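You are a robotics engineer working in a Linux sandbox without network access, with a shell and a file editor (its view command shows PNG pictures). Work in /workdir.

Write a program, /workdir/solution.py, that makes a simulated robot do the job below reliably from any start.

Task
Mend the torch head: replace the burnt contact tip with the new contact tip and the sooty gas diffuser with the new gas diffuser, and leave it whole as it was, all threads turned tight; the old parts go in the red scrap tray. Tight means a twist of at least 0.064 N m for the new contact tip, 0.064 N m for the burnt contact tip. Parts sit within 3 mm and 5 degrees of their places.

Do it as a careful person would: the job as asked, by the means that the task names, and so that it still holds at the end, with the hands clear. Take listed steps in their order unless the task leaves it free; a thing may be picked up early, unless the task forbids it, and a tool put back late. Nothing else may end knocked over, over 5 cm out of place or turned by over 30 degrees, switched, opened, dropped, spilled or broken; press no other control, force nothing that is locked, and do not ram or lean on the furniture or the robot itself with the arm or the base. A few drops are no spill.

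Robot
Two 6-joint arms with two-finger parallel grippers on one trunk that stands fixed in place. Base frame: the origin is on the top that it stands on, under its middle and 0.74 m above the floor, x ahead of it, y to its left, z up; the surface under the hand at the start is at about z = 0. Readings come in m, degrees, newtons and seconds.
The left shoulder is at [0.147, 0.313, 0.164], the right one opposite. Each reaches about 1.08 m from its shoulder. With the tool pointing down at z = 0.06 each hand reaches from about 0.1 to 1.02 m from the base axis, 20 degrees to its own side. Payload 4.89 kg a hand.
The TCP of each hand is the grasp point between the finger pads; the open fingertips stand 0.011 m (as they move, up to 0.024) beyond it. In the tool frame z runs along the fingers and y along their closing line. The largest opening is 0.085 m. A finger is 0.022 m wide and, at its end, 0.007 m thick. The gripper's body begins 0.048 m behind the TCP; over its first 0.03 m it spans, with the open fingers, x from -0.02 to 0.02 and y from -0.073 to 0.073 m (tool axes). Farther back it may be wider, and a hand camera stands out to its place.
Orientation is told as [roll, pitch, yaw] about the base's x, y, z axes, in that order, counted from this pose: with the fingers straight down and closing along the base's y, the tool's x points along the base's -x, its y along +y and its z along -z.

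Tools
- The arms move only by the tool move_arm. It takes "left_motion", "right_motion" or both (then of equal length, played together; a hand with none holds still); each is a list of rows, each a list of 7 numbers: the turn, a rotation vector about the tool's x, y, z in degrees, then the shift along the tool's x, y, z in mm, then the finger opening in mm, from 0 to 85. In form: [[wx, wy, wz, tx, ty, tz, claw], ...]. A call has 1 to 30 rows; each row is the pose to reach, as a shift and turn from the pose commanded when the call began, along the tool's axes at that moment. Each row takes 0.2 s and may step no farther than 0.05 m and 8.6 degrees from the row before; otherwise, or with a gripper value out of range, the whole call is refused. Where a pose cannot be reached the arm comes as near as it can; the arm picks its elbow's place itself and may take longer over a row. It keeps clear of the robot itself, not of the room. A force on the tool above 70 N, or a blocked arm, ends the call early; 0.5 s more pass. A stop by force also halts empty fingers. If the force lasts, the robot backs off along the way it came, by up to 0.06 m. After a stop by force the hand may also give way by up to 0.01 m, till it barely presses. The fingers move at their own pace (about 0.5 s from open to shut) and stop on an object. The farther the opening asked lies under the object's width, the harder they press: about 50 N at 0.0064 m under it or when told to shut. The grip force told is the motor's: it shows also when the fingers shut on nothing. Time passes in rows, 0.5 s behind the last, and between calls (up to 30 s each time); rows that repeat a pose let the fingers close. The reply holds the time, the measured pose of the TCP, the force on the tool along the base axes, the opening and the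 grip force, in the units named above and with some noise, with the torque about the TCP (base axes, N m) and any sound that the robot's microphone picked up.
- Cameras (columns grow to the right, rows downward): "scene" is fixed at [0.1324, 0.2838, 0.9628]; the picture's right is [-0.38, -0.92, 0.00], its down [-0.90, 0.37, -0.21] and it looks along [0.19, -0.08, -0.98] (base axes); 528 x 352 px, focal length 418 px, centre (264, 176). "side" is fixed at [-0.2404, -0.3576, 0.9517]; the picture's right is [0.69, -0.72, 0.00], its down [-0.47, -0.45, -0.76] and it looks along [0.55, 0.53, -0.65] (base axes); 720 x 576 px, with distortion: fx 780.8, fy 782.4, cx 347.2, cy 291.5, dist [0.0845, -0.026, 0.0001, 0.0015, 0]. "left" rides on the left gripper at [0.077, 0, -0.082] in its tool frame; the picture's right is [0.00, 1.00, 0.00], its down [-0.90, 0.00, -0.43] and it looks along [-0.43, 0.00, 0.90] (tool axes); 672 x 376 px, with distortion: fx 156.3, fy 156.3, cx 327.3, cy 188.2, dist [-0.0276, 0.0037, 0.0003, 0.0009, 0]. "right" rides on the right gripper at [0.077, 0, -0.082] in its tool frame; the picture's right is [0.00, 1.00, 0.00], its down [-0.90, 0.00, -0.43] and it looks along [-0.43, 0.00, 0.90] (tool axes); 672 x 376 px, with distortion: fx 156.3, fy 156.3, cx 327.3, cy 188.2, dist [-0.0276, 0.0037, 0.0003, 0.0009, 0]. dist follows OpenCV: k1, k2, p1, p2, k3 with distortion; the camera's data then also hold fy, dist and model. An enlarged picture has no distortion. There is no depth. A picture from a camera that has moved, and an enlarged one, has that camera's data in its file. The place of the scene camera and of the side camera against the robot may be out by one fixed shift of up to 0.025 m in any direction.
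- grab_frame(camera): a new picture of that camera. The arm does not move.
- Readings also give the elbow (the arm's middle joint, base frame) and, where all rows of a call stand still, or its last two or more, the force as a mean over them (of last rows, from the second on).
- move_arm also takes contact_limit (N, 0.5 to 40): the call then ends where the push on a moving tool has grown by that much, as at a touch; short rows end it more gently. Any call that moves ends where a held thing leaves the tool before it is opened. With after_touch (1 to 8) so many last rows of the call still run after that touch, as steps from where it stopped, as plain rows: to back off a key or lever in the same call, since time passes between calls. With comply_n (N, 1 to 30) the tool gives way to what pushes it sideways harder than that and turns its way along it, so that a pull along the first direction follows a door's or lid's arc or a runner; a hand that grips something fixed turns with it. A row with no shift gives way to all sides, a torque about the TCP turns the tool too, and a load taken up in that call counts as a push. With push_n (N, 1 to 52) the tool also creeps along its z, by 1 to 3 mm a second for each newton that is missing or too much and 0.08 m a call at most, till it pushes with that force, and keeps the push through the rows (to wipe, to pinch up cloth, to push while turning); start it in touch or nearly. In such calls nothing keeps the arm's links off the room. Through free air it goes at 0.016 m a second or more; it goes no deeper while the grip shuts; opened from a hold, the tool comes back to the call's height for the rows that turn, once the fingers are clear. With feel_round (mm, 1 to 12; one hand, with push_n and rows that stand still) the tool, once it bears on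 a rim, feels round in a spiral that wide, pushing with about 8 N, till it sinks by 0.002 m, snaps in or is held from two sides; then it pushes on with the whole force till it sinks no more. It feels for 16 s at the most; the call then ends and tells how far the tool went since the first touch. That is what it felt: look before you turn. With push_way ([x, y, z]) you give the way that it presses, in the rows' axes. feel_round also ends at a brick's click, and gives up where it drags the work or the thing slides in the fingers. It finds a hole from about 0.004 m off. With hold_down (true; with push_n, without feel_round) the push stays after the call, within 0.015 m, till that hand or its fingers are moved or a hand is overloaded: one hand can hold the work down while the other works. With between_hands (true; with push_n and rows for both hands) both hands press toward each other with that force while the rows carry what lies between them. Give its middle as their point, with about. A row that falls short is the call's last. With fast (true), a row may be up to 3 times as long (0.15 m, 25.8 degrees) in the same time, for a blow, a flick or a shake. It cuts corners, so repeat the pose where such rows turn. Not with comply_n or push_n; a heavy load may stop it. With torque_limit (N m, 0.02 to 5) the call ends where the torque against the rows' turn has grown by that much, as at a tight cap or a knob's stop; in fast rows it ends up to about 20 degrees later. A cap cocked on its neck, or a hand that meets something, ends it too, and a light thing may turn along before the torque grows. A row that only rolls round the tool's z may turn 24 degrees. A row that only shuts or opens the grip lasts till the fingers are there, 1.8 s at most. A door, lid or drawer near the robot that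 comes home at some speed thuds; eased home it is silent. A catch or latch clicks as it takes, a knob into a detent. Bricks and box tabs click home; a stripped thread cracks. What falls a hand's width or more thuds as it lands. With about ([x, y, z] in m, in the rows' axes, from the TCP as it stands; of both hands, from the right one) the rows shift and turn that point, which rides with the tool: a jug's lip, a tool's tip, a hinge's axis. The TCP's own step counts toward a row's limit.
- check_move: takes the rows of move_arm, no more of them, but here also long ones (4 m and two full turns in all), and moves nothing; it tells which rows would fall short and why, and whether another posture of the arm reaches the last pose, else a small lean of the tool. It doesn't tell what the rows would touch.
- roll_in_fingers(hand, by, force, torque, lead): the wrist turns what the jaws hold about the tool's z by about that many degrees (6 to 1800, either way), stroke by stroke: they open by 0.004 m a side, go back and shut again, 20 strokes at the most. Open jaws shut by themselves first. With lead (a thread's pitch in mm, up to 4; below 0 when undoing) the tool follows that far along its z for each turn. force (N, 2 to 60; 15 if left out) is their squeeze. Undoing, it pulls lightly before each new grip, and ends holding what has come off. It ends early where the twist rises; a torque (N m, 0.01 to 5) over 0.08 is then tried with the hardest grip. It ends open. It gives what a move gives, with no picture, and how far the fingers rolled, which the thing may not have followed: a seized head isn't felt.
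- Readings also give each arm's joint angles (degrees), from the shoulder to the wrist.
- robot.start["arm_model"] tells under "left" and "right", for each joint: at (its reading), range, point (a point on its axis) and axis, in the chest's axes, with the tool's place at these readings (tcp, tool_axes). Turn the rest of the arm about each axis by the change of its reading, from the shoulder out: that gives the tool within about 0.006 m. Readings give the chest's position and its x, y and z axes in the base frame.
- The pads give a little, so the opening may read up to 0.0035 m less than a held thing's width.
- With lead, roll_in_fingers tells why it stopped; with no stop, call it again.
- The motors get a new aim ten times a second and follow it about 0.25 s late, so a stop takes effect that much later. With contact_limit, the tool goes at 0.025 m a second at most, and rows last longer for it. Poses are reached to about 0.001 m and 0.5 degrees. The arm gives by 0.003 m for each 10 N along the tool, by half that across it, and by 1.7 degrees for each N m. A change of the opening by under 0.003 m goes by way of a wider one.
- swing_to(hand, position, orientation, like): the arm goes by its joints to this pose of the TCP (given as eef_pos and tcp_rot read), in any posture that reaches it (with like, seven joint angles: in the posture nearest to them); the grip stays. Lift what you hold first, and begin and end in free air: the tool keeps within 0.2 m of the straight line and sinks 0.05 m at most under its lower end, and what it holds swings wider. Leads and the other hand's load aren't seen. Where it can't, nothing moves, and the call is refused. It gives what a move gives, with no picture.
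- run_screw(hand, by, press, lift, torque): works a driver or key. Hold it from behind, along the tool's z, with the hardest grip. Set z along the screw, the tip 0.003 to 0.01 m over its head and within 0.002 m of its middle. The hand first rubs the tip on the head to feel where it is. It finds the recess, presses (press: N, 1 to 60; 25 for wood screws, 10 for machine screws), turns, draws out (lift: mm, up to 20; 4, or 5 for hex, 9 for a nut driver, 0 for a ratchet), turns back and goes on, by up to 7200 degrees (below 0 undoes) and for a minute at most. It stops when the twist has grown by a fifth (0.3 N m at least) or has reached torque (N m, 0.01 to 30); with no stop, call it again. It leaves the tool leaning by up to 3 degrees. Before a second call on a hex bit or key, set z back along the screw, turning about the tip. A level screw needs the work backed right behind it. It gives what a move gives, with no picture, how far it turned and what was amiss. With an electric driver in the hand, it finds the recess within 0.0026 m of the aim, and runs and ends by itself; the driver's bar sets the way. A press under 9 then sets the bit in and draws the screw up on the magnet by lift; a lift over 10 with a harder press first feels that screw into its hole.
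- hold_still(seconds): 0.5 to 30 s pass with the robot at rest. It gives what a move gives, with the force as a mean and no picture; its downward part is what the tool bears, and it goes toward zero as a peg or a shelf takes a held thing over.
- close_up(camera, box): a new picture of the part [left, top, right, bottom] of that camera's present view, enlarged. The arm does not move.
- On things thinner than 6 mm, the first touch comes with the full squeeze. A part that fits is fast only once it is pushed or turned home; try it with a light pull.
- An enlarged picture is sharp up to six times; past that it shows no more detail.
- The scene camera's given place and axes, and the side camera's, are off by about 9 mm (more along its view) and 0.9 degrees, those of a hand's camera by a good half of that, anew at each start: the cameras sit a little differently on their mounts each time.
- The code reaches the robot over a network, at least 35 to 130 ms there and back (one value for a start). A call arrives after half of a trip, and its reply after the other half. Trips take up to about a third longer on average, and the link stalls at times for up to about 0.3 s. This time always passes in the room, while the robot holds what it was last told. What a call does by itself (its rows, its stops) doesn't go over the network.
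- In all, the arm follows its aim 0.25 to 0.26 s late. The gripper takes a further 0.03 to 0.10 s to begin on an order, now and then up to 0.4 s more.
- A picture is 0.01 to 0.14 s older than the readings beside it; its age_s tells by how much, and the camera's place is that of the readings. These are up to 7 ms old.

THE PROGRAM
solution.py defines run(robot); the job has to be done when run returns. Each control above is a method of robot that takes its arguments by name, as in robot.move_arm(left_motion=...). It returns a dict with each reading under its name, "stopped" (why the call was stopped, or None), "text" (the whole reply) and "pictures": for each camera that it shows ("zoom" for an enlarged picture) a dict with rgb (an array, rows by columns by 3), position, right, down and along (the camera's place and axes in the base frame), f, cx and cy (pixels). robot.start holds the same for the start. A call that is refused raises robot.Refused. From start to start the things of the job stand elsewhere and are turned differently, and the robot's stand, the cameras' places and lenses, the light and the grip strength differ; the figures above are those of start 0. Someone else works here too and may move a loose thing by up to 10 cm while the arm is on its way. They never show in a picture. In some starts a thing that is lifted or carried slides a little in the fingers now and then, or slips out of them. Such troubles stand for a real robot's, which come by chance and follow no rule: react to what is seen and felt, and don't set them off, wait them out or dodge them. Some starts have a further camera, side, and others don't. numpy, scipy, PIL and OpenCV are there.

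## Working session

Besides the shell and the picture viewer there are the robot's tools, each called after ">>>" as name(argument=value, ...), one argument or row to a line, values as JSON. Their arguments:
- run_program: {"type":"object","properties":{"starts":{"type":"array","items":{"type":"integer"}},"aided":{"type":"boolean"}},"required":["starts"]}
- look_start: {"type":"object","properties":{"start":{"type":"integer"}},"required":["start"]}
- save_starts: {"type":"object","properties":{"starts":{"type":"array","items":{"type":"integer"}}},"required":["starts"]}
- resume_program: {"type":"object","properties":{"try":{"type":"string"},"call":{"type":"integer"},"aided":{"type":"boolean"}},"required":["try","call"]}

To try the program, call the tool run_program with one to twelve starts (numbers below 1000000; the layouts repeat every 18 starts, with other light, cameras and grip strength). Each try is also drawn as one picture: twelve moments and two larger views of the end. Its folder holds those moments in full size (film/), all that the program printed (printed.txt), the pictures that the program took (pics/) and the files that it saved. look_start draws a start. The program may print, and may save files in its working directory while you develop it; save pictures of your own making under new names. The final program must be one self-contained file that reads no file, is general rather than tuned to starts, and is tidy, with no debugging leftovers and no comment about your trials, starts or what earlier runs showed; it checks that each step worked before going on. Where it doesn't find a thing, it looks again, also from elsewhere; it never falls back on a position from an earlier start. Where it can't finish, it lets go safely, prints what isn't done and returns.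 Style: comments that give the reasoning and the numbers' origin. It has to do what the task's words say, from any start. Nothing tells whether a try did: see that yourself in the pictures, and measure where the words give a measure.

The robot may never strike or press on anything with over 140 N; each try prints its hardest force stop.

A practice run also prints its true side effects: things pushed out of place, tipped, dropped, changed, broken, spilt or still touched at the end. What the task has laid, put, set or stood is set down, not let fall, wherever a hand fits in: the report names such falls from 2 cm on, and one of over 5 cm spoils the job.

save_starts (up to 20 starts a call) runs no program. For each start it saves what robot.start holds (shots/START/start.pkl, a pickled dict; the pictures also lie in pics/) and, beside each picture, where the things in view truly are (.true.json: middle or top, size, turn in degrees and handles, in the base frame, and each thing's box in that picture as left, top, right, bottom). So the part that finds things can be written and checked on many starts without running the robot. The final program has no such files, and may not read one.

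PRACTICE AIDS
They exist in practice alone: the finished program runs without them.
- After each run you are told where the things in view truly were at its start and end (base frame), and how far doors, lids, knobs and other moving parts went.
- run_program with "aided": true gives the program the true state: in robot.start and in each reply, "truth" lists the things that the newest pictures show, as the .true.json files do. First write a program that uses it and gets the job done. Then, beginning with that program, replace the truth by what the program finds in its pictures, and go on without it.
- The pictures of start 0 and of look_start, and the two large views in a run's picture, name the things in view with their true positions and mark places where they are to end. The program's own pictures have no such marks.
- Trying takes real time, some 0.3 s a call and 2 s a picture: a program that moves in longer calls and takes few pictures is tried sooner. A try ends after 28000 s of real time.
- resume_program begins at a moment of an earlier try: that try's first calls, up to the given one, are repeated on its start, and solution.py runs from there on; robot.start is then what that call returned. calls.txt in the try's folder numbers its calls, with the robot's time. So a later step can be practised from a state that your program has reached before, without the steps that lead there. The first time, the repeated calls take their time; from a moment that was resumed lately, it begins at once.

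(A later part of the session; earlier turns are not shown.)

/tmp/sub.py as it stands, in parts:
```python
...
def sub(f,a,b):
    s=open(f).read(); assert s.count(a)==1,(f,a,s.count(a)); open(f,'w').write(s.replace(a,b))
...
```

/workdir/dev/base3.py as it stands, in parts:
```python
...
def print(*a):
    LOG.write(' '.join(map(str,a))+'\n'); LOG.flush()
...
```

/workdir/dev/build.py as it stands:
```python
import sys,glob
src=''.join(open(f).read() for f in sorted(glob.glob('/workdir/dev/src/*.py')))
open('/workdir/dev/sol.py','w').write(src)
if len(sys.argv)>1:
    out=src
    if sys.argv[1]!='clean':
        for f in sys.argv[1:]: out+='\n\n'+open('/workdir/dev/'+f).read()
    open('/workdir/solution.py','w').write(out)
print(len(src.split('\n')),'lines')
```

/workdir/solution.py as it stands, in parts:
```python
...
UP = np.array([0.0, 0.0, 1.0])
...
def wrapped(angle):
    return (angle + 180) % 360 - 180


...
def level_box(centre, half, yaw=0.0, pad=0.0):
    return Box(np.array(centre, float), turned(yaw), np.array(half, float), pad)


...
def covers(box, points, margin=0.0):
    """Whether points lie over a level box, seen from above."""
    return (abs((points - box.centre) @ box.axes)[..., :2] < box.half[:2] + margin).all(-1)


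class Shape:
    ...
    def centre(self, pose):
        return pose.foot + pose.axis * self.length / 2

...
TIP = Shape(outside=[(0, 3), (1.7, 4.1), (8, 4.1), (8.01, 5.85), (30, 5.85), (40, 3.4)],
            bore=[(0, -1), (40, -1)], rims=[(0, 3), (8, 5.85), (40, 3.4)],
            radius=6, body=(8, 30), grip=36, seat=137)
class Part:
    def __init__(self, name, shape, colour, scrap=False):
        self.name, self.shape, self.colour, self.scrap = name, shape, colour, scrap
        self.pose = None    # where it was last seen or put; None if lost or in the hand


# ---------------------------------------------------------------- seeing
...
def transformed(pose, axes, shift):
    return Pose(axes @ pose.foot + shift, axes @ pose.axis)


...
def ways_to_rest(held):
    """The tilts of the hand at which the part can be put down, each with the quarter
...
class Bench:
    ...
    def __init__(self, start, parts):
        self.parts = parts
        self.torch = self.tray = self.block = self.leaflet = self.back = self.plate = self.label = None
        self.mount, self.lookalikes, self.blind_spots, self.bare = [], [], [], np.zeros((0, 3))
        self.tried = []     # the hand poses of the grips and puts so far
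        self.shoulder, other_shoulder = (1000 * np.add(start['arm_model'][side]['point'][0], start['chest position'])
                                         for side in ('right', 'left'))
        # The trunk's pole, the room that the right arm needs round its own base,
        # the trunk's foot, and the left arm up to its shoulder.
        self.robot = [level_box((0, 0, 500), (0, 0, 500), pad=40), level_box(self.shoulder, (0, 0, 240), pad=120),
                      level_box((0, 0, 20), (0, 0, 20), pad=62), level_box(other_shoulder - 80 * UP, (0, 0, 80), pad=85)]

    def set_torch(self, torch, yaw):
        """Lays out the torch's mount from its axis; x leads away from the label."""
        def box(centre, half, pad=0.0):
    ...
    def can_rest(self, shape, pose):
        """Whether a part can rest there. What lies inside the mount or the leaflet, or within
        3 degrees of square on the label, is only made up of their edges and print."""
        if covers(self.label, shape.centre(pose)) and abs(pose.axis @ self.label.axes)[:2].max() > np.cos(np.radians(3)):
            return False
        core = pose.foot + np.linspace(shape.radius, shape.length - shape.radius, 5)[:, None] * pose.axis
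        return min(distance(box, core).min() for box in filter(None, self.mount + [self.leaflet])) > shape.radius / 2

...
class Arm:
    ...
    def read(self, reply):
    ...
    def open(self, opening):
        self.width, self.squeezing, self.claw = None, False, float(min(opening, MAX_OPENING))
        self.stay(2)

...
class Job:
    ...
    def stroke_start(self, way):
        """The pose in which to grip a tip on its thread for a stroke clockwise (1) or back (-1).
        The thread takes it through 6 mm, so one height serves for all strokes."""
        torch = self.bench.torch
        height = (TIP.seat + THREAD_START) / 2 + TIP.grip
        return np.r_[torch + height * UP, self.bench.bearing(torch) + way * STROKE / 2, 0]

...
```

```bash
cd /workdir && cat dev/src/d_arm.py
```

```text
# ---------------------------------------------------------------- moving


class Arm:
    """One arm, moved by poses in the base frame."""

    def __init__(self, robot, side):
        self.robot, self.side = robot, side
        self.width = None   # that of the part in the fingers
        self.squeezing = False
        self.read(robot.start)
        self.claw = min(self.opening, MAX_OPENING)

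    def read(self, reply):
        def reading(name):
            return np.array(reply[f'{self.side}_{name}'], float)
        roll, tilt, yaw = reading('tcp_rot')
        joints = reading('joint angles')
        rough = joints[0] - joints[-1]  # the joints tell which turn of the wrist the yaw is on
        self.pose = np.r_[1000 * reading('eef_pos'), rough + wrapped(yaw - rough), tilt]
        self.tcp, self.axes = self.pose[:3], hand_axes(yaw, tilt, roll)
        self.opening, self.twist = 1000 * float(reading('opening')), reading('torque')[2]
        # A held part reads up to 3.5 mm under its width; empty fingers go 12 mm under it.
        if self.width and ('left the tool' in (reply['stopped'] or '') or self.opening < self.width - 4.5):
            self.width = None
            raise Setback('the part has slipped out of the fingers')

    def rows(self, poses):
        """The rows for these poses. The tool's x and z are the hand's, reversed."""
        rows, turn = [], np.zeros(3)
        for pose in poses:
            short = Rotation.from_matrix(self.axes.T @ hand_axes(*pose[3:])).as_rotvec(degrees=True)
            turn = min(short, short - 360 * unit(short), key=lambda way: np.linalg.norm(way - turn))
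            row = np.r_[turn, self.axes.T @ (pose[:3] - self.tcp)] * [-1, 1, -1, -1, 1, -1]
            rows.append([*row.tolist(), self.claw])
        return rows

    def send(self, rows, **options):
        """Plays the rows. Returns whether a limit among the options ended them."""
        reply = self.robot.move_arm(**{self.side + '_motion': rows}, **options)
        self.read(reply)
        if reply['stopped'] and not options:
            raise Setback(reply['stopped'])
        return bool(reply['stopped'])

    def rest(self, seconds=0.5):
        self.read(self.robot.hold_still(seconds=seconds))

    def can_follow(self, poses):
        some = [poses[k] for k in np.unique(np.linspace(0, len(poses) - 1, 12).astype(int))]
        return 'every row is in reach' in self.robot.check_move(**{self.side + '_motion': self.rows(some)})['text']

    def follow(self, waypoints, step=40.0, **options):
        """Goes through the waypoints, step mm and 7 degrees a row at the most."""
        poses = [self.pose]
        for goal in waypoints:
            change = goal - poses[-1]
            count = int(max(np.linalg.norm(change[:3]) / step, np.linalg.norm(change[3:]) / 7.01)) + 1
            poses.extend(np.linspace(poses[-1], goal, count + 1)[1:])
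        for first in range(1, len(poses), 20):
            piece = poses[first:first + 20]
            if self.send(self.rows(piece), **options):
                return True
            if np.linalg.norm(self.tcp - piece[-1][:3]) > 10:
                raise Setback('the arm fell short of its aim')
        return False

    def at_height(self, z):
        return np.r_[self.tcp[:2], z, self.pose[3:]]

    def settle(self, goal):
        """A long move ends a millimetre or two off; a correction or two leave half of one."""
        for _ in range(8):
            off = goal - self.pose
            if np.hypot(*off[:2]) < 0.55 and abs(off[2]) < 1.0 and abs(off[3:]).max() < 0.7:
                break
            self.follow([self.pose + 0.8 * off])

    def lower(self, z, step, force=4.0):
        """Goes straight down to z. Returns whether it touched something first."""
        return self.follow([self.at_height(z)], step, contact_limit=force)

    def stay(self, count, **options):
        return self.send([[0, 0, 0, 0, 0, 0, self.claw]] * count, **options)

    def feel_round(self):
        """Bears lightly on a rim and feels round for the hole."""
        self.stay(3, push_n=6, feel_round=2)

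    def roll(self, degrees, rate, lead=0.0, **options):
        """Turns the hand about its own axis, clockwise from above, rate degrees a row,
        and goes down by lead mm a turn."""
        turns = np.linspace(0, degrees, int(np.ceil(abs(degrees) / rate)) + 1)[1:].tolist()
        return self.send([[0, 0, turn, 0, 0, lead * turn / 360, self.claw] for turn in turns], **options)

    def comes_up(self, pull):
        """Aims that many mm higher, which pulls with 3 N for each, and tells whether
        the part came along. If it held, the pull is taken off again."""
        before = self.tcp[2]
        self.send([[0, 0, 0, 0, 0, -min(k, pull), self.claw] for k in range(1, pull + 3)])
        if self.tcp[2] - before > pull / 2:
            return True
        self.send([[0, 0, 0, 0, 0, pull, self.claw]])
        return False

    def open(self, opening):
        self.width, self.squeezing, self.claw = None, False, float(min(opening, MAX_OPENING))
        self.stay(2)

    def grip(self, width):
        self.squeezing, self.claw = True, float(max(width - SQUEEZE, 0))
        self.stay(4)
        if self.opening < width - 3.5:
            raise Setback(f'the fingers shut to {self.opening:.1f} mm on a part of {width:.0f} mm')
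        self.width = width


def park(arm, base):
    """Swings the left arm round its base to behind it: its shoulder and hand would
    stand in the right hand's way over the tray. 420 mm high it clears all on the table."""
    out = arm.tcp - base
    first, radius = yaw_of(out), np.hypot(*out[:2])
    poses = []
    for share in np.linspace(0, 1, 21)[1:]:
        turn = share * (142 - first)
        place = base + np.interp(share, (0, 0.33, 0.75, 1), (radius, 400, 400, 500)) * heading(first + turn)
        poses.append(np.array([*place[:2], arm.tcp[2] + share * (420 - arm.tcp[2]), arm.pose[3] + turn, 0]))
    arm.follow(poses, 45)


class Camera:
    """The hand camera of an arm."""

    def __init__(self, arm):
        picture = arm.robot.start['pictures'][arm.side]
        self.arm, self.white = arm, None
        self.size = np.array(picture['rgb'].shape[1::-1])
        self.focal, self.middle = picture['f'], np.array([picture['cx'], picture['cy']])
        self.mount = (arm.axes.T @ (1000 * np.array(picture['position']) - arm.tcp),
                      np.array([picture[axis] for axis in ('right', 'down', 'along')]) @ arm.axes)

    def look(self, point, zoom, own_frame=False):
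        """An enlarged view round a point of the base frame or of the hand's own."""
        arm = self.arm
        arm.rest()
        tcp, axes = (np.zeros(3), np.eye(3)) if own_frame else (arm.tcp, arm.axes)
        seen = self.mount[1] @ (axes.T @ (point - tcp) - self.mount[0])
        half = self.size / (2 * zoom)
        middle = np.clip(self.middle + self.focal * seen[:2] / max(seen[2], 1), half, self.size - half)
        box = np.round(np.r_[middle - half, middle + half]).astype(int).tolist()
        picture = arm.robot.close_up(camera=arm.side, box=box)['pictures']['zoom']
        return View(picture, tcp, axes, self.mount, self.white)

    def look_ahead(self):
        """The widest view without the fingers in it: its middle lies straight under the camera."""
        return self.look(self.arm.tcp + self.arm.axes @ (self.mount[0] - 400 * UP), 2)
```

```bash
cd /workdir && sed -n 1,260p dev/src/e_job.py
```

```text
# ---------------------------------------------------------------- the job

# Hand poses from which to look over the table. The first shows all that the arm
# works on; the others look behind the torch and further out.
LOOKOUTS = [(340, 120, 400, 0, 0), (440, -40, 340, 0, 0), (440, 290, 340, 0, 0),
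            (300, 100, 380, 180, 0), (330, -60, 380, 90, 0), (330, 260, 380, -90, 0)]
STROKE = 240.0  # one turn of the wrist: 30 rows of 8 degrees, well inside its 350


def is_seen(match, met):
    return match.met > met and match.likeness > 0.15


class Job:
    def __init__(self, robot):
        self.robot = robot
        self.arm = Arm(robot, 'right')
        self.camera = Camera(self.arm)
        self.nozzle = Part('nozzle', NOZZLE, STEEL)
        self.old_diffuser = Part('sooty diffuser', DIFFUSER, SOOT, scrap=True)
        self.old_tip = Part('burnt tip', TIP, BURNT, scrap=True)
        self.new_diffuser = Part('new diffuser', DIFFUSER, CERAMIC)
        self.new_tip = Part('new tip', TIP, COPPER)
        self.bench = Bench(robot.start, [self.nozzle, self.old_diffuser, self.old_tip,
                                         self.new_diffuser, self.new_tip])
        self.part = self.held = None    # what is in the fingers, and its pose in the hand's frame
        self.touched_early = False      # on being put down, since it was gripped

    # -- getting about

    def route(self, goal):
        load = [(self.part.shape.surface(self.held), 0.0)] if self.part else []
        return self.bench.route(self.arm.pose, np.array(goal, float), self.arm.opening, load)

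    def travel(self, goal):
        """Goes to the goal, or as far down towards it as is clear of everything."""
        self.arm.follow(self.route(goal), 26 if self.part else 45)

    def first_in_reach(self, options):
        for option in islice(options, 40):
            if self.arm.can_follow([*self.route(option.pose), option.pose]):
                return option
        raise Setback('the hand finds no room there')

    def come_down(self, goal):
        """From over the goal to the goal, gently, lining up on the last 25 mm."""
        for z, step in ((goal[2] + 25, 5), (goal[2], 2.5)):
            self.arm.settle(np.r_[goal[:2], self.arm.tcp[2], goal[3:]])
            if z < self.arm.tcp[2] and self.arm.lower(z, step) and self.arm.tcp[2] > z + 1.5:
                raise Setback('the hand met something on its way down')

    def rise(self):
        """Straight up until all is clear; slowly at first, while still close to things."""
        top = self.route(self.arm.pose)[0]
        self.arm.follow([self.arm.at_height(min(self.arm.tcp[2] + 10, top[2]))], 2.5)
        self.arm.follow([top], 6)

    def look_over(self, point, yaw, aheads=(0, 60, 120, -60)):
        """Brings the camera over a point, from the side nearest that yaw on which the mount
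        is least in the line of sight. The hand is one of aheads beyond the point: the
        camera sees 140 mm back, and so also where the hand has no room."""
        def poses():
            turns = sorted(self.bench.yaws(point, yaw, 45), key=lambda other: abs(other - yaw))
            for margin, ahead, turn in product((8, 0, -8), aheads, turns):
                pose = self.route(np.r_[point + ahead * heading(turn) + 70 * UP, turn, 0])[-1]
                sight = np.linspace(point, pose[:3] + turned(turn) @ self.camera.mount[0], 30)[4:]
                if min(distance(box, sight).min() for box in self.bench.mount) > margin:
                    yield Option(0, pose, self.arm.opening, [], self.held)
        self.travel(self.first_in_reach(poses()).pose)

    # -- finding things

    def clear_the_way(self):
        park(Arm(self.robot, 'left'), self.bench.robot[-1].centre * [1, 1, 0])

    def measure_torch(self):
        """Finds the torch by its label, then measures it and the camera's mount."""
        for lookout in LOOKOUTS:
            self.travel(lookout)
            view = self.camera.look_ahead()
            labels = find_labels(view, view.aim(), (260, 400))
            if labels:
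                break
        else:
            raise Setback('the torch is not in view')
        label = labels[0]
        self.set_torch(np.r_[label[:2], 0] + LABEL_TO_AXIS * heading(label[2]), label[2])
        views = []
        for shift, yaw in (((0, -70, 290), 0), ((0, 0, 232), 80), ((0, 0, 232), -80), ((0, 0, 232), 0)):
            self.travel(np.r_[self.bench.torch + turned(label[2]) @ shift, label[2] + yaw, 0])
            views.append(self.camera.look(self.bench.torch + 120 * UP, 3))
        self.camera.mount, label, top = calibrate(views, self.camera.mount, label)
        self.camera.white = np.max([white_of(view, label) for view in views], 0)
        self.set_torch(top * [1, 1, 0], label[2])

    def set_torch(self, torch, yaw):
        self.bench.set_torch(torch, yaw)
        for part in (self.nozzle, self.old_diffuser, self.old_tip):
            part.pose = Pose(torch + part.shape.seat * UP, UP)

    def look_round(self):
        """Goes to the lookouts in turn, and yields each with its wide view."""
        for lookout in LOOKOUTS:
            self.travel(lookout)
            view = self.camera.look_ahead()
            self.bench.note(view)
            yield lookout, view

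    def sightings(self, part):
        """Searches the table, and yields each time that the part seems to be found. What has
        its colour is enlarged to make sure; in a second round, so are the blind spots."""
        part.pose = None
        for second_round in (False, True):
            for lookout, view in self.look_round():
                for place in self.bench.blind_spots if second_round else likely_places(view, part, self.bench)[:4]:
                    if self.shows_at(part, place, 6):
                        yield True
                        self.travel(lookout)

    def take_stock(self):
        """Finds all that the job needs, and all that the arm must keep clear of, before it begins."""
        if not any(self.bench.tray and self.bench.leaflet for _ in self.look_round()):
            self.find_tray()
        for part in (self.new_tip, self.new_diffuser):
            if not any(self.sightings(part)):
                raise NotFound(f'the {part.name} is not to be found')

    def shows_at(self, part, place, zoom):
        match = match_resting(self.camera.look(place, zoom), part, place, self.bench)
        part.pose = match.pose if is_seen(match, 0.5) else None
        return part.pose is not None

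    def shows_from_close(self, part):
        """Looks where the part is thought to be, from a second side if need be."""
        centre = part.shape.centre(part.pose)
        for yaw in (0, 90):
            self.look_over(centre, yaw)
            if self.shows_at(part, centre, 4):
                return True
        return False

    def shows_on_torch(self, part):
        torch, seat = self.bench.torch, part.shape.seat
        self.travel(np.r_[torch + 220 * UP, 0, 0])
        view = self.camera.look(torch + 152 * UP, 4)
        part.pose = None
        for lean in (0, 3):     # a part that has fallen back on the torch leans by its play
            match = match_on_torch(view, part, torch, lean)
            if is_seen(match, 0.65):    # the bare holder has a good half of a small part's edges
                # Seen from above, a height is good to 2.5 mm: what shows that near its seat is on it.
                height = seat if abs(match.pose.foot[2] - seat) < 3.5 else match.pose.foot[2]
                part.pose = Pose(torch + height * UP, UP)
                return True
        return False

    def find(self, part):
        """Makes sure of the part's place with a close look; searches if it is not there."""
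        self.empty_the_hand()
        look = self.shows_on_torch if part.pose is None or self.bench.on_torch(part) else self.shows_from_close
        if not look(part) and not any(self.shows_from_close(part) for _ in self.sightings(part)):
            raise NotFound(f'the {part.name} is not to be found')

    def find_tray(self):
        """A new look at the tray, which someone may have moved."""
        last = self.bench.tray
        if last:
            self.look_over(last.centre + 100 * UP, 0, aheads=(55, 110))
            self.bench.tray = None
            self.bench.note(self.camera.look_ahead())
        if not self.bench.tray and not any(self.bench.tray for _ in self.look_round()):
            raise NotFound('the tray is not to be found')

    def check_grip(self):
        """Sees whether a part that points along the fingers has slid in them. The picture
        is good to 1 mm, so a smaller shift than that counts as none."""
        shape, held = self.part.shape, self.held
        if held.axis[2] > 0.99:
            view = self.camera.look(held.foot + 0.6 * shape.length * UP, 3, own_frame=True)
            match = match_in_hand(view, self.part, held)
            if match.met > 0.4 and abs(match.pose.foot[2] - held.foot[2]) > 1.2:
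                self.held = Pose(np.r_[held.foot[:2], match.pose.foot[2]], held.axis)

    # -- taking and leaving things

    def grip(self, part):
        shape, arm = part.shape, self.arm
        arm.grip(2 * shape.radius)
        self.held = held_pose(shape, part.pose, arm.tcp, arm.axes, endwise=arm.opening > 2 * shape.radius + 2)
        self.part, part.pose, self.touched_early = part, None, False

    def release(self):
        self.part.pose = transformed(self.held, self.arm.axes, self.arm.tcp)
        self.part = self.held = None
        self.arm.open(self.arm.opening + PLAY)

    def pick_up(self, part):
        """Ends with the part in the fingers and lifted clear, wherever it was."""
        if self.part is not part:
            self.find(part)
            self.take(part)

    def take(self, part):
        if self.bench.on_torch(part):
            self.take_from_torch(part)
            return
        try:
            grip = self.first_in_reach(self.bench.grips(part, part.pose))
        except Setback:
            self.drag_out(part)
            raise
        self.go_down_to(grip)
        self.grip(part)
        self.rise()

    def go_down_to(self, option):
        self.bench.tried.append(option.pose)
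        self.arm.open(option.opening)
        self.travel(option.pose)
        self.come_down(option.pose)
        self.arm.settle(option.pose)

    def drag_out(self, part):
        """Where the fingers have no room round a part, they press on it
        and draw it into the open. A new look shows how far it has come along."""
        arm, shift = self.arm, self.bench.way_out(part)
        self.go_down_to(self.first_in_reach(self.bench.presses(part)))
        arm.lower(arm.tcp[2] - 5, 1, force=3)
        arm.follow([arm.at_height(arm.tcp[2] - 2.5)])     # about 7 N
        arm.follow([arm.pose + np.r_[shift, 0, 0]], 3, contact_limit=15)
        part.pose = Pose(part.pose.foot + shift / 2, part.pose.axis)
        self.rise()

    def put_down(self, spots):
        """Lowers the part on one of the spots until it touches, and only then lets go.

        A touch 10 mm or more too early is either a thing that someone has put there, or
        the part hanging lower than was thought. If it comes at a second spot too, it is the part.
        """
        arm, part = self.arm, self.part
        goal = self.first_in_reach(self.bench.puts(part, self.held, arm.opening, spots)).pose
        self.bench.tried.append(goal)
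        centre = goal[:3] + hand_axes(*goal[3:]) @ part.shape.centre(self.held)
        self.travel(goal)
        self.check_grip()
        goal = pose_to_put(self.held, centre, part.shape, *goal[3:])
        arm.settle(np.r_[goal[:2], arm.tcp[2], goal[3:]])
        if not (arm.lower(goal[2] + 12, 4) or arm.lower(goal[2] - 30, 1, force=3)):
            raise Setback(f'there is no floor under the {part.name}')
        if arm.tcp[2] > goal[2] + 10 and not self.touched_early:
            self.touched_early = True
            raise Setback(f'the {part.name} met something on its way down')
        self.release()
        self.rise()

    def empty_the_hand(self):
        if self.part:
            self.put_down(self.bench.free_spots(self.arm.tcp))

    def set_aside(self, part):
        self.pick_up(part)
```

```bash
cd /workdir && sed -n 261,501p dev/src/e_job.py
```

```text
        self.empty_the_hand()

    def shows_in_tray(self, part):
        self.find_tray()
        self.find(part)
        return self.bench.in_tray(part)

    def scrap(self, part):
        """Ends once the part is seen inside the tray."""
        if self.part is not part:
            if self.shows_in_tray(part):
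                return
            self.take(part)
        self.find_tray()
        self.put_down(self.bench.tray_spots())
        if not self.shows_in_tray(part):
            raise Setback(f'the {part.name} is not in the tray')

    # -- at the torch

    def take_off(self, part):
        if self.part is not part:
            self.find(part)
            if self.bench.on_torch(part):
                self.take_from_torch(part)

    def take_from_torch(self, part):
        shape, arm = part.shape, self.arm
        arm.open(2 * shape.radius + PLAY)
        if shape is TIP:
            self.unscrew(part)
        else:
            goal = np.r_[part.pose.foot + shape.grip * UP, 0, 0]
            self.travel(goal)
            self.come_down(goal)
            arm.settle(goal)
            self.grip(part)
        self.draw_off()

    def draw_off(self):
        """Lifts the held part along the torch's axis until its foot is over the tip's
        point. Short steps keep it in line; the nozzle lets go at about 12 N."""
        arm = self.arm
        arm.follow([arm.at_height(arm.tcp[2] + 10)], 2)
        arm.follow([arm.at_height(max(TIP.seat + TIP.length + 6 - self.held.foot[2], arm.tcp[2]))], 4)

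    def stroke_start(self, way):
        """The pose in which to grip a tip on its thread for a stroke clockwise (1) or back (-1).
        The thread takes it through 6 mm, so one height serves for all strokes."""
        torch = self.bench.torch
        height = (TIP.seat + THREAD_START) / 2 + TIP.grip
        return np.r_[torch + height * UP, self.bench.bearing(torch) + way * STROKE / 2, 0]

    def regrip(self, tip, way):
        """Lets go of a tip on its thread, turns the wrist back and grips it again."""
        start = self.stroke_start(way)
        self.release()
        self.arm.roll(self.arm.pose[3] - start[3], 24)
        self.arm.settle(start)
        self.grip(tip)

    def unscrew(self, tip):
        """Stroke by stroke, with a light pull before each new grip: once the tip is
        off its thread it would fall over if it were let go."""
        arm, start = self.arm, self.stroke_start(-1)
        self.travel(start)
        self.come_down(start)
        arm.settle(start)
        self.grip(tip)
        for _ in range(10):     # the thread has four turns, or six strokes
            arm.roll(-STROKE, 16, PITCH)
            if arm.comes_up(3):
                return
            self.regrip(tip, -1)
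        self.release()
        raise Setback(f'the {tip.name} does not come off its thread')

    def bring_to_torch(self, part, yaw):
        """Ends with the part straight in the fingers and in line over the torch. Returns
        a function that gives the hand pose for any height of the part's foot."""
        shape, torch = part.shape, self.bench.torch

        def pose_for(height):
            tilt = 0.0 if shape is TIP else ways_to_rest(self.held)[0][0]
            return np.r_[torch + height * UP - hand_axes(yaw, tilt) @ self.held.foot, yaw, tilt]

        for _ in range(5):
            self.pick_up(part)
            if is_straight(shape, self.held):
                self.travel(pose_for(HOLDER_TOP))
                self.check_grip()
            if is_straight(shape, self.held):
                return pose_for
            self.empty_the_hand()
        raise Setback(f'the {part.name} does not sit straight in the fingers')

    def foot_height(self):
        return transformed(self.held, self.arm.axes, self.arm.tcp).foot[2]

    def push_to(self, height, step, force=4.0):
        """Lowers the held part's foot towards that height, until it meets that force."""
        self.arm.lower(self.arm.tcp[2] - self.foot_height() + height, step, force)

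    def start_over(self, why):
        """The part may sit askew in the fingers: it is put down, to be gripped anew."""
        self.draw_off()
        self.empty_the_hand()
        raise Setback(why)

    def slide_down(self):
        """Lowers the diffuser or the nozzle until it bears near its seat. The rims on which
        it can catch lie 18 mm or more over that; there the hand feels round for the fit."""
        seat = self.part.shape.seat
        for _ in range(5):
            self.push_to(seat - 5, 1.5)
            if self.foot_height() < seat + 9:
                return
            self.arm.feel_round()
        self.start_over(f'the {self.part.name} does not go on')

    def let_go_and_check(self, part):
        """Leaves the part on the torch and sees that it sits at its proper height."""
        self.release()
        self.rise()
        if not self.shows_on_torch(part) or part.pose.foot[2] != part.shape.seat:
            raise Setback(f'the {part.name} is not home')

    def screw_in(self, tip):
        arm = self.arm
        pose_for = self.bring_to_torch(tip, self.stroke_start(1)[3])
        self.come_down(pose_for(HOLDER_TOP + 3))
        arm.settle(pose_for(HOLDER_TOP + 3))
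        self.push_to(THREAD_START - 4, 1)
        if self.foot_height() > (THREAD_START + HOLDER_TOP) / 2:    # it stands on the mouth's rim
            arm.feel_round()
        arm.send([[0, 0, 0, 0, 0, 1.5, arm.claw]])     # about 4 N, for the thread to bite
        arm.roll(STROKE, 8, PITCH, torque_limit=0.1)
        if arm.comes_up(3):
            self.start_over('the thread has not caught')
        for _ in range(10):
            self.regrip(tip, 1)
            if self.tighten():
                self.let_go_and_check(tip)
                return
        self.release()
        raise Setback(f'the {tip.name} does not come tight')

    def tighten(self):
        """One stroke; tells whether the tip is tight. The twist builds up over the last 30
        degrees, so the stroke stops at its first rise and goes on in measured steps."""
        arm = self.arm
        end = arm.pose[3] - STROKE
        while arm.pose[3] > end + 4 and arm.roll(min(arm.pose[3] - end, STROKE), 8, PITCH, torque_limit=0.06):
            twists = [0.0, 0.0]
            for _ in range(14):
                arm.roll(3, 3)
                twists.append(arm.twist)
                if np.mean(twists[-3:]) >= TIGHT:
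                    print(f'the new tip is tight at {np.mean(twists[-3:]):.2f} N m')
                    return True
        return False

    def put_over_tip(self, part):
        """Slides the diffuser or the nozzle down the torch to its seat."""
        pose_for = self.bring_to_torch(part, 0.0)
        over = pose_for(TIP.seat + TIP.length + 3)
        self.come_down(over)
        self.arm.settle(over)
        self.slide_down()
        if part.shape is NOZZLE:
            self.click_home()
        self.let_go_and_check(part)

    def click_home(self):
        """The nozzle clicks on at up to 10 N and holds 12 N: a pull of half that tests it."""
        for force in (14, 20, 26):
            self.push_to(NOZZLE.seat - force / 2, 1, force)
            if not self.arm.comes_up(2):
                return
        self.start_over('the nozzle does not click on')

    # -- the whole

    def recover(self):
        """After a setback: gets the hand clear, with the part if it still holds it."""
        if self.arm.width is None:
            self.part = self.held = None
            if self.arm.squeezing:
                self.arm.open(max(self.arm.opening, self.arm.claw + SQUEEZE) + PLAY)
        self.rise()

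    def attempt(self, name, action, *parts):
        """Does a step, again after each setback. Tells whether it worked."""
        used = 0
        while used < TRIES:
            try:
                if used:
                    self.recover()
                action(*parts)
                return True
            except (Setback, self.robot.Refused) as why:
                print(f'{name}: {why}')
                used += TRIES // 2 if isinstance(why, NotFound) else 1
        return False

    def clear_the_hand(self):
        self.recover()
        self.empty_the_hand()
        self.travel(LOOKOUTS[0])


def run(robot):
    job = Job(robot)
    scrapping = [('put the sooty diffuser in the tray', job.scrap, job.old_diffuser),
                 ('put the burnt tip in the tray', job.scrap, job.old_tip)]
    steps = [('move the left arm aside', job.clear_the_way),
             ('find the torch', job.measure_torch),
             ('find the new parts and the tray', job.take_stock),
             ('pull the nozzle off', job.take_off, job.nozzle),
             ('set the nozzle aside', job.set_aside, job.nozzle),
             ('take the sooty diffuser off', job.take_off, job.old_diffuser),
             scrapping[0],
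             ('unscrew the burnt tip', job.take_off, job.old_tip),
             scrapping[1],
             ('screw the new tip in', job.screw_in, job.new_tip),
             ('put the new diffuser on', job.put_over_tip, job.new_diffuser),
             ('click the nozzle on', job.put_over_tip, job.nozzle)]
    undone = []
    for index, step in enumerate(steps):
        if not job.attempt(*step):
            job.attempt('let go safely', job.clear_the_hand)
            if step not in scrapping:   # the torch can be mended even with an old part astray
                undone = steps[index:]
                break
    # The tray may have been moved since: the old parts count only if they are in it now.
    undone += [step for step in scrapping if step not in undone and not job.attempt(*step)]
    job.attempt('move the hand clear', job.clear_the_hand)
    for step in undone:
        print('not done:', step[0])
    if not undone:
        print('done: the torch head is mended and the old parts are in the tray')
```

```bash
cd /workdir && cat /tmp/sub.py | head -20; ls runs | tail -14; grep -n -i "nozzle" runs/030_start108/printed.txt | head; ls runs/030_start108; python3 -m pyflakes dev/sol.py; python3 -m pycodestyle --max-line-length=120 dev/sol.py | head
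```

```text
V='/workdir/dev/src/b_vision.py'; B='/workdir/dev/src/c_bench.py'; J='/workdir/dev/src/e_job.py'; H='/workdir/dev/src/a_head.py'; A='/workdir/dev/src/d_arm.py'
def sub(f,a,b):
    s=open(f).read(); assert s.count(a)==1,(f,a,s.count(a)); open(f,'w').write(s.replace(a,b))
def between(f,a,b,new):
    s=open(f).read(); assert s.count(a)==1,(a,s.count(a)); i=s.index(a); j=s.index(b,i+1) if b else len(s); open(f,'w').write(s[:i]+new+s[j:])
029_start27
029_start31
030_start108
030_start109
030_start110
030_start111
030_start112
030_start113
030_start114
030_start115
030_start116
030_start117
030_start118
030_start119
calls.txt
film
film.png
log.txt
matches.png
pics
printed.txt
shots.pkl
solution.py
python3.13: No module named pyflakes
python3.13: No module named pycodestyle
```

```bash
cd /workdir && cat > /tmp/e1.py <<'EOF'
import sys; sys.path.insert(0,'/tmp')
from sub import *
sub(B,'''        self.robot = [level_box((0, 0, 500), (0, 0, 500), pad=40), level_box(self.shoulder, (0, 0, 240), pad=120),
                      level_box((0, 0, 20), (0, 0, 20), pad=62), level_box(other_shoulder - 80 * UP, (0, 0, 80), pad=85)]
''','''        self.robot = [level_box((0, 0, 500), (0, 0, 500), pad=40),
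                      level_box(self.shoulder, (0, 0, 240), pad=120),
                      level_box((0, 0, 20), (0, 0, 20), pad=62),
                      level_box(other_shoulder - 80 * UP, (0, 0, 80), pad=85)]
''')
sub(B,'''        if covers(self.label, shape.centre(pose)) and abs(pose.axis @ self.label.axes)[:2].max() > np.cos(np.radians(3)):
            return False
''','''        square = abs(pose.axis @ self.label.axes)[:2].max() > np.cos(np.radians(3))
        if square and covers(self.label, shape.centre(pose)):
            return False
''')
sub(H,'''        self.pose = None    # where it was last seen or put; None if lost or in the hand
''','''        self.pose = None    # where it was last seen or put; None if lost or in the hand
        self.turn = 0.0     # how far the hand has turned it; in the hand, less the hand's yaw
''')
sub(J,'''        self.part, part.pose, self.touched_early = part, None, False
''','''        self.part, part.pose, self.touched_early = part, None, False
        part.turn -= arm.pose[3]
''')
sub(J,'''        self.part.pose = transformed(self.held, self.arm.axes, self.arm.tcp)
        self.part = self.held = None
''','''        self.part.pose = transformed(self.held, self.arm.axes, self.arm.tcp)
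        self.part.turn += self.arm.pose[3]
        self.part = self.held = None
''')
sub(J,'''    def bring_to_torch(self, part, yaw):
''','''    def yaw_on_torch(self, part):
        """The hand's yaw for mounting the held part. The nozzle goes back turned
        as it came off, as far as a quarter turn of the wrist allows."""
        if part.shape is TIP:
            return self.stroke_start(1)[3]
        return np.clip(wrapped(-part.turn), -90, 90) if part is self.nozzle else 0.0

    def bring_to_torch(self, part):
''')
sub(J,'''            tilt = 0.0 if shape is TIP else ways_to_rest(self.held)[0][0]
''','''            yaw, tilt = self.yaw_on_torch(part), 0.0 if shape is TIP else ways_to_rest(self.held)[0][0]
''')
sub(J,'self.bring_to_torch(tip, self.stroke_start(1)[3])','self.bring_to_torch(tip)')
sub(J,'self.bring_to_torch(part, 0.0)','self.bring_to_torch(part)')
EOF
python3 /tmp/e1.py && python3 dev/build.py clean && awk 'length>120{print FILENAME":"FNR": "length}' solution.py
cat > /tmp/unused.py <<'EOF'
import ast,re,collections
src=open('/workdir/solution.py').read(); t=ast.parse(src)
defs=[]
for n in ast.walk(t):
    if isinstance(n,(ast.FunctionDef,ast.ClassDef)): defs.append(n.name)
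    if isinstance(n,(ast.Import,ast.ImportFrom)): defs+=[a.asname or a.name for a in n.names]
for n in t.body:
    if isinstance(n,ast.Assign):
        for x in n.targets:
            defs+=[y.id for y in ast.walk(x) if isinstance(y,ast.Name)]
uses=collections.Counter()
for n in ast.walk(t):
    if isinstance(n,ast.Name) and isinstance(n.ctx,ast.Load): uses[n.id]+=1
    if isinstance(n,ast.Attribute) and isinstance(n.ctx,ast.Load): uses[n.attr]+=1
print('unused',[d for d in defs if not uses[d]])
print('attrs never read',{n.attr for n in ast.walk(t) if isinstance(n,ast.Attribute) and isinstance(n.ctx,ast.Store) and not uses[n.attr]})
for f in ast.walk(t):
    if isinstance(f,ast.FunctionDef):
        st={n.id for n in ast.walk(f) if isinstance(n,ast.Name) and isinstance(n.ctx,ast.Store)}|{a.arg for a in f.args.args}
        ld={n.id for n in ast.walk(f) if isinstance(n,ast.Name) and isinstance(n.ctx,ast.Load)}
        u=st-ld-{'_','self'}
        if u: print(f.name,u)
import builtins
alln={n.id for n in ast.walk(t) if isinstance(n,ast.Name) and isinstance(n.ctx,ast.Store)}|set(defs)|{a.arg for n in ast.walk(t) if isinstance(n,ast.arguments) for a in n.args+n.kwonlyargs+[x for x in (n.vararg,n.kwarg) if x]}|{n.name for n in ast.walk(t) if isinstance(n,ast.ExceptHandler)}
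print('undefined',{n.id for n in ast.walk(t) if isinstance(n,ast.Name) and n.id not in alln and not hasattr(builtins,n.id)})
EOF
python3 /tmp/unused.py; grep -n -i -E "truth|open\(|pickle|trial[^s\[: )]|earlier|debug|start [0-9]" solution.py; cp -r dev/src dev/src_v6
```

```text
1657 lines
unused ['run', '__init__', '__init__', '__init__', '__init__', '__init__', '__init__', '__init__']
attrs never read set()
undefined set()grep: Unmatched [, [^, [:, [., or [=
```

```bash
cd /workdir && grep -n -i -E "truth|pickle|earlier|debug|start [0-9]|\bruns?\b|practice" solution.py; tail -5 solution.py
```

```text
340:        """How well the picture's edges run along a model's, for each shift of it (1 at best)."""
397:    The yaw runs along the short side, away from the robot."""
1627:def run(robot):
    job.attempt('move the hand clear', job.clear_the_hand)
    for step in undone:
        print('not done:', step[0])
    if not undone:
        print('done: the torch head is mended and the old parts are in the tray')
```

>>> run_program(
  starts=[1002,1003,1004,1005,1006,1007,2016,3025,4034,5043,6052,7061],
  aided=false,
)

```text
start 1002: the program ran to its end; ended at 597 s after 362 calls; force stops 0; side effects: none; picture: runs/031_start1002/film.png
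truly, at the start (base frame, m): new gas diffuser middle [0.226, -0.008, 0.014], turned 144.0 degrees; new contact tip middle [0.292, 0.205, 0.02], turned -179.0 degrees; shroud nozzle middle [0.385, 0.145, 0.143], turned -90.0 degrees; burnt contact tip middle [0.385, 0.145, 0.157], turned -90.0 degrees; red scrap tray top [0.336, 0.331, 0.004], turned -69.0 degrees; torch leaflet middle [0.598, 0.025, 0.133], turned -90.0 degrees; red scrap tray middle [0.336, 0.331, 0.011], turned -69.0 degrees
truly, at the end (base frame, m): new gas diffuser middle [0.385, 0.144, 0.141], turned -170.0 degrees; new contact tip middle [0.385, 0.145, 0.157], turned -2.0 degrees; shroud nozzle middle [0.385, 0.145, 0.143], turned -90.0 degrees; burnt contact tip middle [0.317, 0.349, 0.024], turned 44.0 degrees; sooty gas diffuser middle [0.336, 0.33, 0.018], turned -60.0 degrees; red scrap tray top [0.336, 0.331, 0.004], turned -69.0 degrees; wooden tip block middle [0.219, 0.069, 0.007], turned -54.0 degrees; torch leaflet middle [0.598, 0.025, 0.133], turned -90.0 degrees; red scrap tray middle [0.336, 0.331, 0.011], turned -69.0 degrees
the new tip is tight at 0.11 N m
done: the torch head is mended and the old parts are in the tray

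start 1003: the program ran to its end; ended at 640 s after 383 calls; force stops 0; side effects: none; picture: runs/031_start1003/film.png
truly, at the start (base frame, m): new gas diffuser middle [0.211, 0.21, 0.014], turned 35.0 degrees; new contact tip middle [0.379, 0.111, 0.028], turned -18.0 degrees; shroud nozzle middle [0.335, 0.145, 0.143], turned -90.0 degrees; burnt contact tip middle [0.335, 0.145, 0.157], turned -90.0 degrees; red scrap tray top [0.3, 0.32, 0.004], turned -113.0 degrees; torch leaflet middle [0.552, 0.207, 0.133], turned -95.0 degrees; wooden tip block middle [0.293, -0.032, 0.007], turned -93.0 degrees
truly, at the end (base frame, m): new gas diffuser middle [0.335, 0.145, 0.141], turned 30.0 degrees; new contact tip middle [0.335, 0.145, 0.157], turned 66.0 degrees; shroud nozzle middle [0.335, 0.145, 0.143], turned -91.0 degrees; burnt contact tip middle [0.31, 0.342, 0.024], turned 163.0 degrees; sooty gas diffuser middle [0.299, 0.32, 0.018], turned -120.0 degrees; red scrap tray top [0.3, 0.32, 0.004], turned -113.0 degrees; torch leaflet middle [0.552, 0.207, 0.133], turned -95.0 degrees; wooden tip block middle [0.293, -0.032, 0.007], turned -93.0 degrees; red scrap tray middle [0.3, 0.32, 0.011], turned -113.0 degrees
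the new tip is tight at 0.11 N m
done: the torch head is mended and the old parts are in the tray

start 1004: the program ran to its end; ended at 577 s after 341 calls; force stops 0; side effects: none; picture: runs/031_start1004/film.png
truly, at the start (base frame, m): new gas diffuser middle [0.385, 0.196, 0.014], turned -29.0 degrees; new contact tip middle [0.296, 0.014, 0.02], turned -26.0 degrees; shroud nozzle middle [0.385, 0.095, 0.143], turned -90.0 degrees; burnt contact tip middle [0.385, 0.095, 0.157], turned -90.0 degrees; red scrap tray top [0.374, 0.314, 0.004], turned -94.0 degrees; torch leaflet middle [0.604, 0.067, 0.133], turned -86.0 degrees; wooden tip block middle [0.448, -0.036, 0.007], turned -80.0 degrees; red scrap tray middle [0.374, 0.314, 0.011], turned -94.0 degrees
truly, at the end (base frame, m): new gas diffuser middle [0.385, 0.095, 0.141], turned 61.0 degrees; new contact tip middle [0.385, 0.095, 0.157], turned 139.0 degrees; shroud nozzle middle [0.385, 0.095, 0.143], turned -90.0 degrees; burnt contact tip middle [0.372, 0.29, 0.024], turned 74.0 degrees; sooty gas diffuser middle [0.373, 0.314, 0.018], turned -90.0 degrees; red scrap tray top [0.374, 0.314, 0.004], turned -94.0 degrees; torch leaflet middle [0.604, 0.067, 0.133], turned -86.0 degrees; wooden tip block middle [0.448, -0.036, 0.007], turned -80.0 degrees; red scrap tray middle [0.374, 0.314, 0.011], turned -94.0 degrees
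the new tip is tight at 0.11 N m
done: the torch head is mended and the old parts are in the tray

start 1005: the program ran to its end; ended at 578 s after 330 calls; force stops 0; side effects: none; picture: runs/031_start1005/film.png
truly, at the start (base frame, m): new gas diffuser middle [0.187, 0.12, 0.014], turned 164.0 degrees; new contact tip middle [0.442, 0.007, 0.02], turned 175.0 degrees; shroud nozzle middle [0.385, 0.095, 0.143], turned -90.0 degrees; red scrap tray top [0.417, 0.304, 0.004], turned -109.0 degrees; torch leaflet middle [0.612, 0.011, 0.133], turned -84.0 degrees
truly, at the end (base frame, m): new gas diffuser middle [0.385, 0.094, 0.141], turned 166.0 degrees; new contact tip middle [0.385, 0.095, 0.157], turned -107.0 degrees; shroud nozzle middle [0.385, 0.095, 0.143], turned -90.0 degrees; burnt contact tip middle [0.436, 0.322, 0.024], turned 44.0 degrees; sooty gas diffuser middle [0.417, 0.304, 0.018], turned -120.0 degrees; red scrap tray top [0.417, 0.304, 0.004], turned -109.0 degrees; torch leaflet middle [0.612, 0.011, 0.133], turned -84.0 degrees; wooden tip block middle [0.188, 0.023, 0.007], turned -67.0 degrees; red scrap tray middle [0.417, 0.304, 0.011], turned -109.0 degrees
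the new tip is tight at 0.11 N m
done: the torch head is mended and the old parts are in the tray

start 1006: the program ran to its end; ended at 609 s after 326 calls; force stops 0; side effects: none; picture: runs/031_start1006/film.png
truly, at the start (base frame, m): new gas diffuser middle [0.097, 0.031, 0.014], turned -84.0 degrees; new contact tip middle [0.46, 0.182, 0.02], turned -34.0 degrees; shroud nozzle middle [0.385, 0.095, 0.143], turned -90.0 degrees; burnt contact tip middle [0.385, 0.095, 0.157], turned -90.0 degrees; red scrap tray top [0.365, 0.31, 0.004], turned -66.0 degrees; torch leaflet middle [0.606, 0.089, 0.133], turned -85.0 degrees; wooden tip block middle [0.395, -0.059, 0.007], turned -108.0 degrees
truly, at the end (base frame, m): new gas diffuser middle [0.385, 0.095, 0.141], turned 140.0 degrees; new contact tip middle [0.385, 0.095, 0.157], turned 131.0 degrees; shroud nozzle middle [0.385, 0.095, 0.143], turned -90.0 degrees; burnt contact tip middle [0.386, 0.292, 0.024], turned 44.0 degrees; sooty gas diffuser middle [0.365, 0.309, 0.018], turned -60.0 degrees; red scrap tray top [0.365, 0.31, 0.004], turned -66.0 degrees; torch leaflet middle [0.606, 0.089, 0.133], turned -85.0 degrees; wooden tip block middle [0.395, -0.059, 0.007], turned -108.0 degrees; red scrap tray middle [0.365, 0.31, 0.011], turned -66.0 degrees
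the new tip is tight at 0.12 N m
done: the torch head is mended and the old parts are in the tray

start 1007: the program ran to its end; ended at 553 s after 308 calls; force stops 0; side effects: none; picture: runs/031_start1007/film.png
truly, at the start (base frame, m): new gas diffuser middle [0.332, -0.102, 0.014], turned 29.0 degrees; new contact tip middle [0.239, 0.091, 0.02], turned 127.0 degrees; shroud nozzle middle [0.335, 0.145, 0.143], turned -90.0 degrees; red scrap tray top [0.329, 0.299, 0.004], turned -59.0 degrees; torch leaflet middle [0.549, 0.15, 0.133], turned -84.0 degrees; wooden tip block middle [0.38, -0.015, 0.007], turned -102.0 degrees
truly, at the end (base frame, m): new gas diffuser middle [0.335, 0.145, 0.141], turned 29.0 degrees; new contact tip middle [0.335, 0.145, 0.157], turned -54.0 degrees; shroud nozzle middle [0.335, 0.145, 0.143], turned -90.0 degrees; burnt contact tip middle [0.317, 0.32, 0.024], turned -137.0 degrees; sooty gas diffuser middle [0.329, 0.299, 0.018], turned -60.0 degrees; red scrap tray top [0.329, 0.299, 0.004], turned -59.0 degrees; torch leaflet middle [0.549, 0.15, 0.133], turned -84.0 degrees; wooden tip block middle [0.38, -0.015, 0.007], turned -102.0 degrees; red scrap tray middle [0.329, 0.299, 0.011], turned -59.0 degrees
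the new tip is tight at 0.11 N m
done: the torch head is mended and the old parts are in the tray

start 2016: the program ran to its end; ended at 652 s after 391 calls; force stops 0; side effects: none; picture: runs/031_start2016/film.png
truly, at the start (base frame, m): new gas diffuser middle [0.444, 0.336, 0.014], turned 4.0 degrees; new contact tip middle [0.338, 0.11, 0.02], turned 30.0 degrees; shroud nozzle middle [0.385, 0.195, 0.143], turned -90.0 degrees; burnt contact tip middle [0.385, 0.195, 0.157], turned -90.0 degrees; red scrap tray top [0.333, 0.404, 0.004], turned -107.0 degrees; torch leaflet middle [0.61, 0.214, 0.133], turned -90.0 degrees
truly, at the end (base frame, m): new gas diffuser middle [0.385, 0.195, 0.141], turned 5.0 degrees; new contact tip middle [0.385, 0.195, 0.157], turned 130.0 degrees; shroud nozzle middle [0.386, 0.195, 0.143], turned -45.0 degrees; burnt contact tip middle [0.329, 0.432, 0.024], turned -165.0 degrees; sooty gas diffuser middle [0.333, 0.404, 0.018], turned -140.0 degrees; red scrap tray top [0.333, 0.404, 0.004], turned -107.0 degrees; wooden tip block middle [0.261, 0.062, 0.007], turned -53.0 degrees; torch leaflet middle [0.61, 0.214, 0.133], turned -90.0 degrees
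the new tip is tight at 0.11 N m
click the nozzle on: the part has slipped out of the fingers
done: the torch head is mended and the old parts are in the tray

start 3025: the program ran to its end; ended at 532 s after 300 calls; force stops 0; side effects: none; picture: runs/031_start3025/film.png
truly, at the start (base frame, m): new gas diffuser middle [0.336, 0.036, 0.014], turned -19.0 degrees; new contact tip middle [0.417, -0.074, 0.02], turned 97.0 degrees; shroud nozzle middle [0.385, 0.145, 0.143], turned -90.0 degrees; burnt contact tip middle [0.385, 0.145, 0.157], turned -90.0 degrees; red scrap tray top [0.42, 0.296, 0.004], turned -92.0 degrees; torch leaflet middle [0.608, 0.18, 0.133], turned -85.0 degrees; red scrap tray middle [0.42, 0.296, 0.011], turned -92.0 degrees
truly, at the end (base frame, m): new gas diffuser middle [0.385, 0.145, 0.141], turned -63.0 degrees; new contact tip middle [0.385, 0.145, 0.157], turned -88.0 degrees; shroud nozzle middle [0.385, 0.145, 0.143], turned -90.0 degrees; burnt contact tip middle [0.419, 0.272, 0.024], turned 13.0 degrees; sooty gas diffuser middle [0.42, 0.296, 0.018], turned -91.0 degrees; red scrap tray top [0.42, 0.296, 0.004], turned -92.0 degrees; torch leaflet middle [0.608, 0.18, 0.133], turned -85.0 degrees; wooden tip block middle [0.239, -0.017, 0.007], turned -99.0 degrees; red scrap tray middle [0.42, 0.296, 0.011], turned -92.0 degrees
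the new tip is tight at 0.11 N m
done: the torch head is mended and the old parts are in the tray

start 4034: the program ran to its end; ended at 598 s after 379 calls; force stops 0; side effects: none; picture: runs/031_start4034/film.png
truly, at the start (base frame, m): new gas diffuser middle [0.278, 0.035, 0.014], turned -47.0 degrees; new contact tip middle [0.429, -0.124, 0.02], turned 174.0 degrees; shroud nozzle middle [0.385, 0.095, 0.143], turned -90.0 degrees; burnt contact tip middle [0.385, 0.095, 0.157], turned -90.0 degrees; red scrap tray top [0.378, 0.247, 0.004], turned -70.0 degrees; torch leaflet middle [0.599, 0.004, 0.133], turned -85.0 degrees; blue hose plug middle [0.551, -0.375, 0.008], turned -90.0 degrees; red scrap tray middle [0.378, 0.247, 0.011], turned -70.0 degrees; wooden tip block middle [0.344, -0.002, 0.007], turned -100.0 degrees
truly, at the end (base frame, m): new gas diffuser middle [0.385, 0.095, 0.141], turned -45.0 degrees; new contact tip middle [0.385, 0.095, 0.157], turned -28.0 degrees; shroud nozzle middle [0.385, 0.095, 0.143], turned -90.0 degrees; burnt contact tip middle [0.359, 0.267, 0.024], turned 45.0 degrees; sooty gas diffuser middle [0.379, 0.248, 0.018], turned -60.0 degrees; red scrap tray top [0.378, 0.247, 0.004], turned -70.0 degrees; wooden tip block middle [0.344, -0.002, 0.007], turned -100.0 degrees; red scrap tray middle [0.378, 0.247, 0.011], turned -70.0 degrees; torch leaflet middle [0.599, 0.004, 0.133], turned -85.0 degrees
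the new tip is tight at 0.12 N m
done: the torch head is mended and the old parts are in the tray

start 5043: the program ran to its end; ended at 598 s after 362 calls; force stops 0; side effects: none; picture: runs/031_start5043/film.png
truly, at the start (base frame, m): new gas diffuser middle [0.204, 0.088, 0.014], turned 106.0 degrees; new contact tip middle [0.405, -0.071, 0.02], turned -29.0 degrees; shroud nozzle middle [0.385, 0.095, 0.143], turned -90.0 degrees; burnt contact tip middle [0.385, 0.095, 0.157], turned -90.0 degrees; red scrap tray top [0.299, 0.25, 0.004], turned -99.0 degrees; torch leaflet middle [0.596, 0.092, 0.133], turned -88.0 degrees; wooden tip block middle [0.255, -0.067, 0.007], turned -117.0 degrees
truly, at the end (base frame, m): new gas diffuser middle [0.385, 0.095, 0.141], turned 105.0 degrees; new contact tip middle [0.385, 0.095, 0.157], turned 139.0 degrees; shroud nozzle middle [0.385, 0.095, 0.143], turned -90.0 degrees; burnt contact tip middle [0.307, 0.225, 0.024], turned 74.0 degrees; sooty gas diffuser middle [0.298, 0.25, 0.018], turned -90.0 degrees; red scrap tray top [0.299, 0.25, 0.004], turned -99.0 degrees; torch leaflet middle [0.596, 0.092, 0.133], turned -88.0 degrees; red scrap tray middle [0.299, 0.25, 0.011], turned -99.0 degrees; wooden tip block middle [0.255, -0.067, 0.007], turned -117.0 degrees
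the new tip is tight at 0.12 N m
done: the torch head is mended and the old parts are in the tray

start 6052: the program ran to its end; ended at 686 s after 397 calls; force stops 0; side effects: none; picture: runs/031_start6052/film.png
truly, at the start (base frame, m): new gas diffuser middle [0.248, 0.129, 0.014], turned 33.0 degrees; new contact tip middle [0.366, 0.194, 0.02], turned 102.0 degrees; shroud nozzle middle [0.335, 0.095, 0.143], turned -90.0 degrees; burnt contact tip middle [0.335, 0.095, 0.157], turned -90.0 degrees; red scrap tray top [0.322, 0.29, 0.004], turned -91.0 degrees; torch leaflet middle [0.536, 0.193, 0.133], turned -88.0 degrees
truly, at the end (base frame, m): new gas diffuser middle [0.335, 0.095, 0.141], turned 17.0 degrees; new contact tip middle [0.335, 0.095, 0.157], turned 119.0 degrees; shroud nozzle middle [0.335, 0.095, 0.143], turned -86.0 degrees; burnt contact tip middle [0.322, 0.315, 0.024], turned 75.0 degrees; sooty gas diffuser middle [0.322, 0.29, 0.018], turned -76.0 degrees; red scrap tray top [0.322, 0.29, 0.004], turned -91.0 degrees; torch leaflet middle [0.536, 0.193, 0.133], turned -88.0 degrees; red scrap tray middle [0.322, 0.29, 0.011], turned -91.0 degrees
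screw the new tip in: the part has slipped out of the fingers
the new tip is tight at 0.14 N m
done: the torch head is mended and the old parts are in the tray

start 7061: the program ran to its end; ended at 564 s after 336 calls; force stops 0; side effects: none; picture: runs/031_start7061/film.png
truly, at the start (base frame, m): new gas diffuser middle [0.363, 0.21, 0.014], turned -93.0 degrees; new contact tip middle [0.19, 0.22, 0.02], turned -165.0 degrees; shroud nozzle middle [0.335, 0.095, 0.143], turned -90.0 degrees; burnt contact tip middle [0.335, 0.095, 0.157], turned -90.0 degrees; red scrap tray top [0.307, 0.307, 0.004], turned -120.0 degrees; torch leaflet middle [0.548, -0.012, 0.133], turned -99.0 degrees; red scrap tray middle [0.307, 0.307, 0.011], turned -120.0 degrees
truly, at the end (base frame, m): new gas diffuser middle [0.335, 0.095, 0.141], turned -47.0 degrees; new contact tip middle [0.335, 0.095, 0.157], turned 10.0 degrees; shroud nozzle middle [0.335, 0.095, 0.143], turned -90.0 degrees; burnt contact tip middle [0.32, 0.328, 0.024], turned 163.0 degrees; sooty gas diffuser middle [0.307, 0.307, 0.018], turned -120.0 degrees; red scrap tray top [0.307, 0.307, 0.004], turned -120.0 degrees; torch leaflet middle [0.548, -0.012, 0.133], turned -99.0 degrees; red scrap tray middle [0.307, 0.307, 0.011], turned -120.0 degrees; wooden tip block middle [0.178, -0.007, 0.007], turned -111.0 degrees
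the new tip is tight at 0.12 N m
done: the torch head is mended and the old parts are in the tray
```

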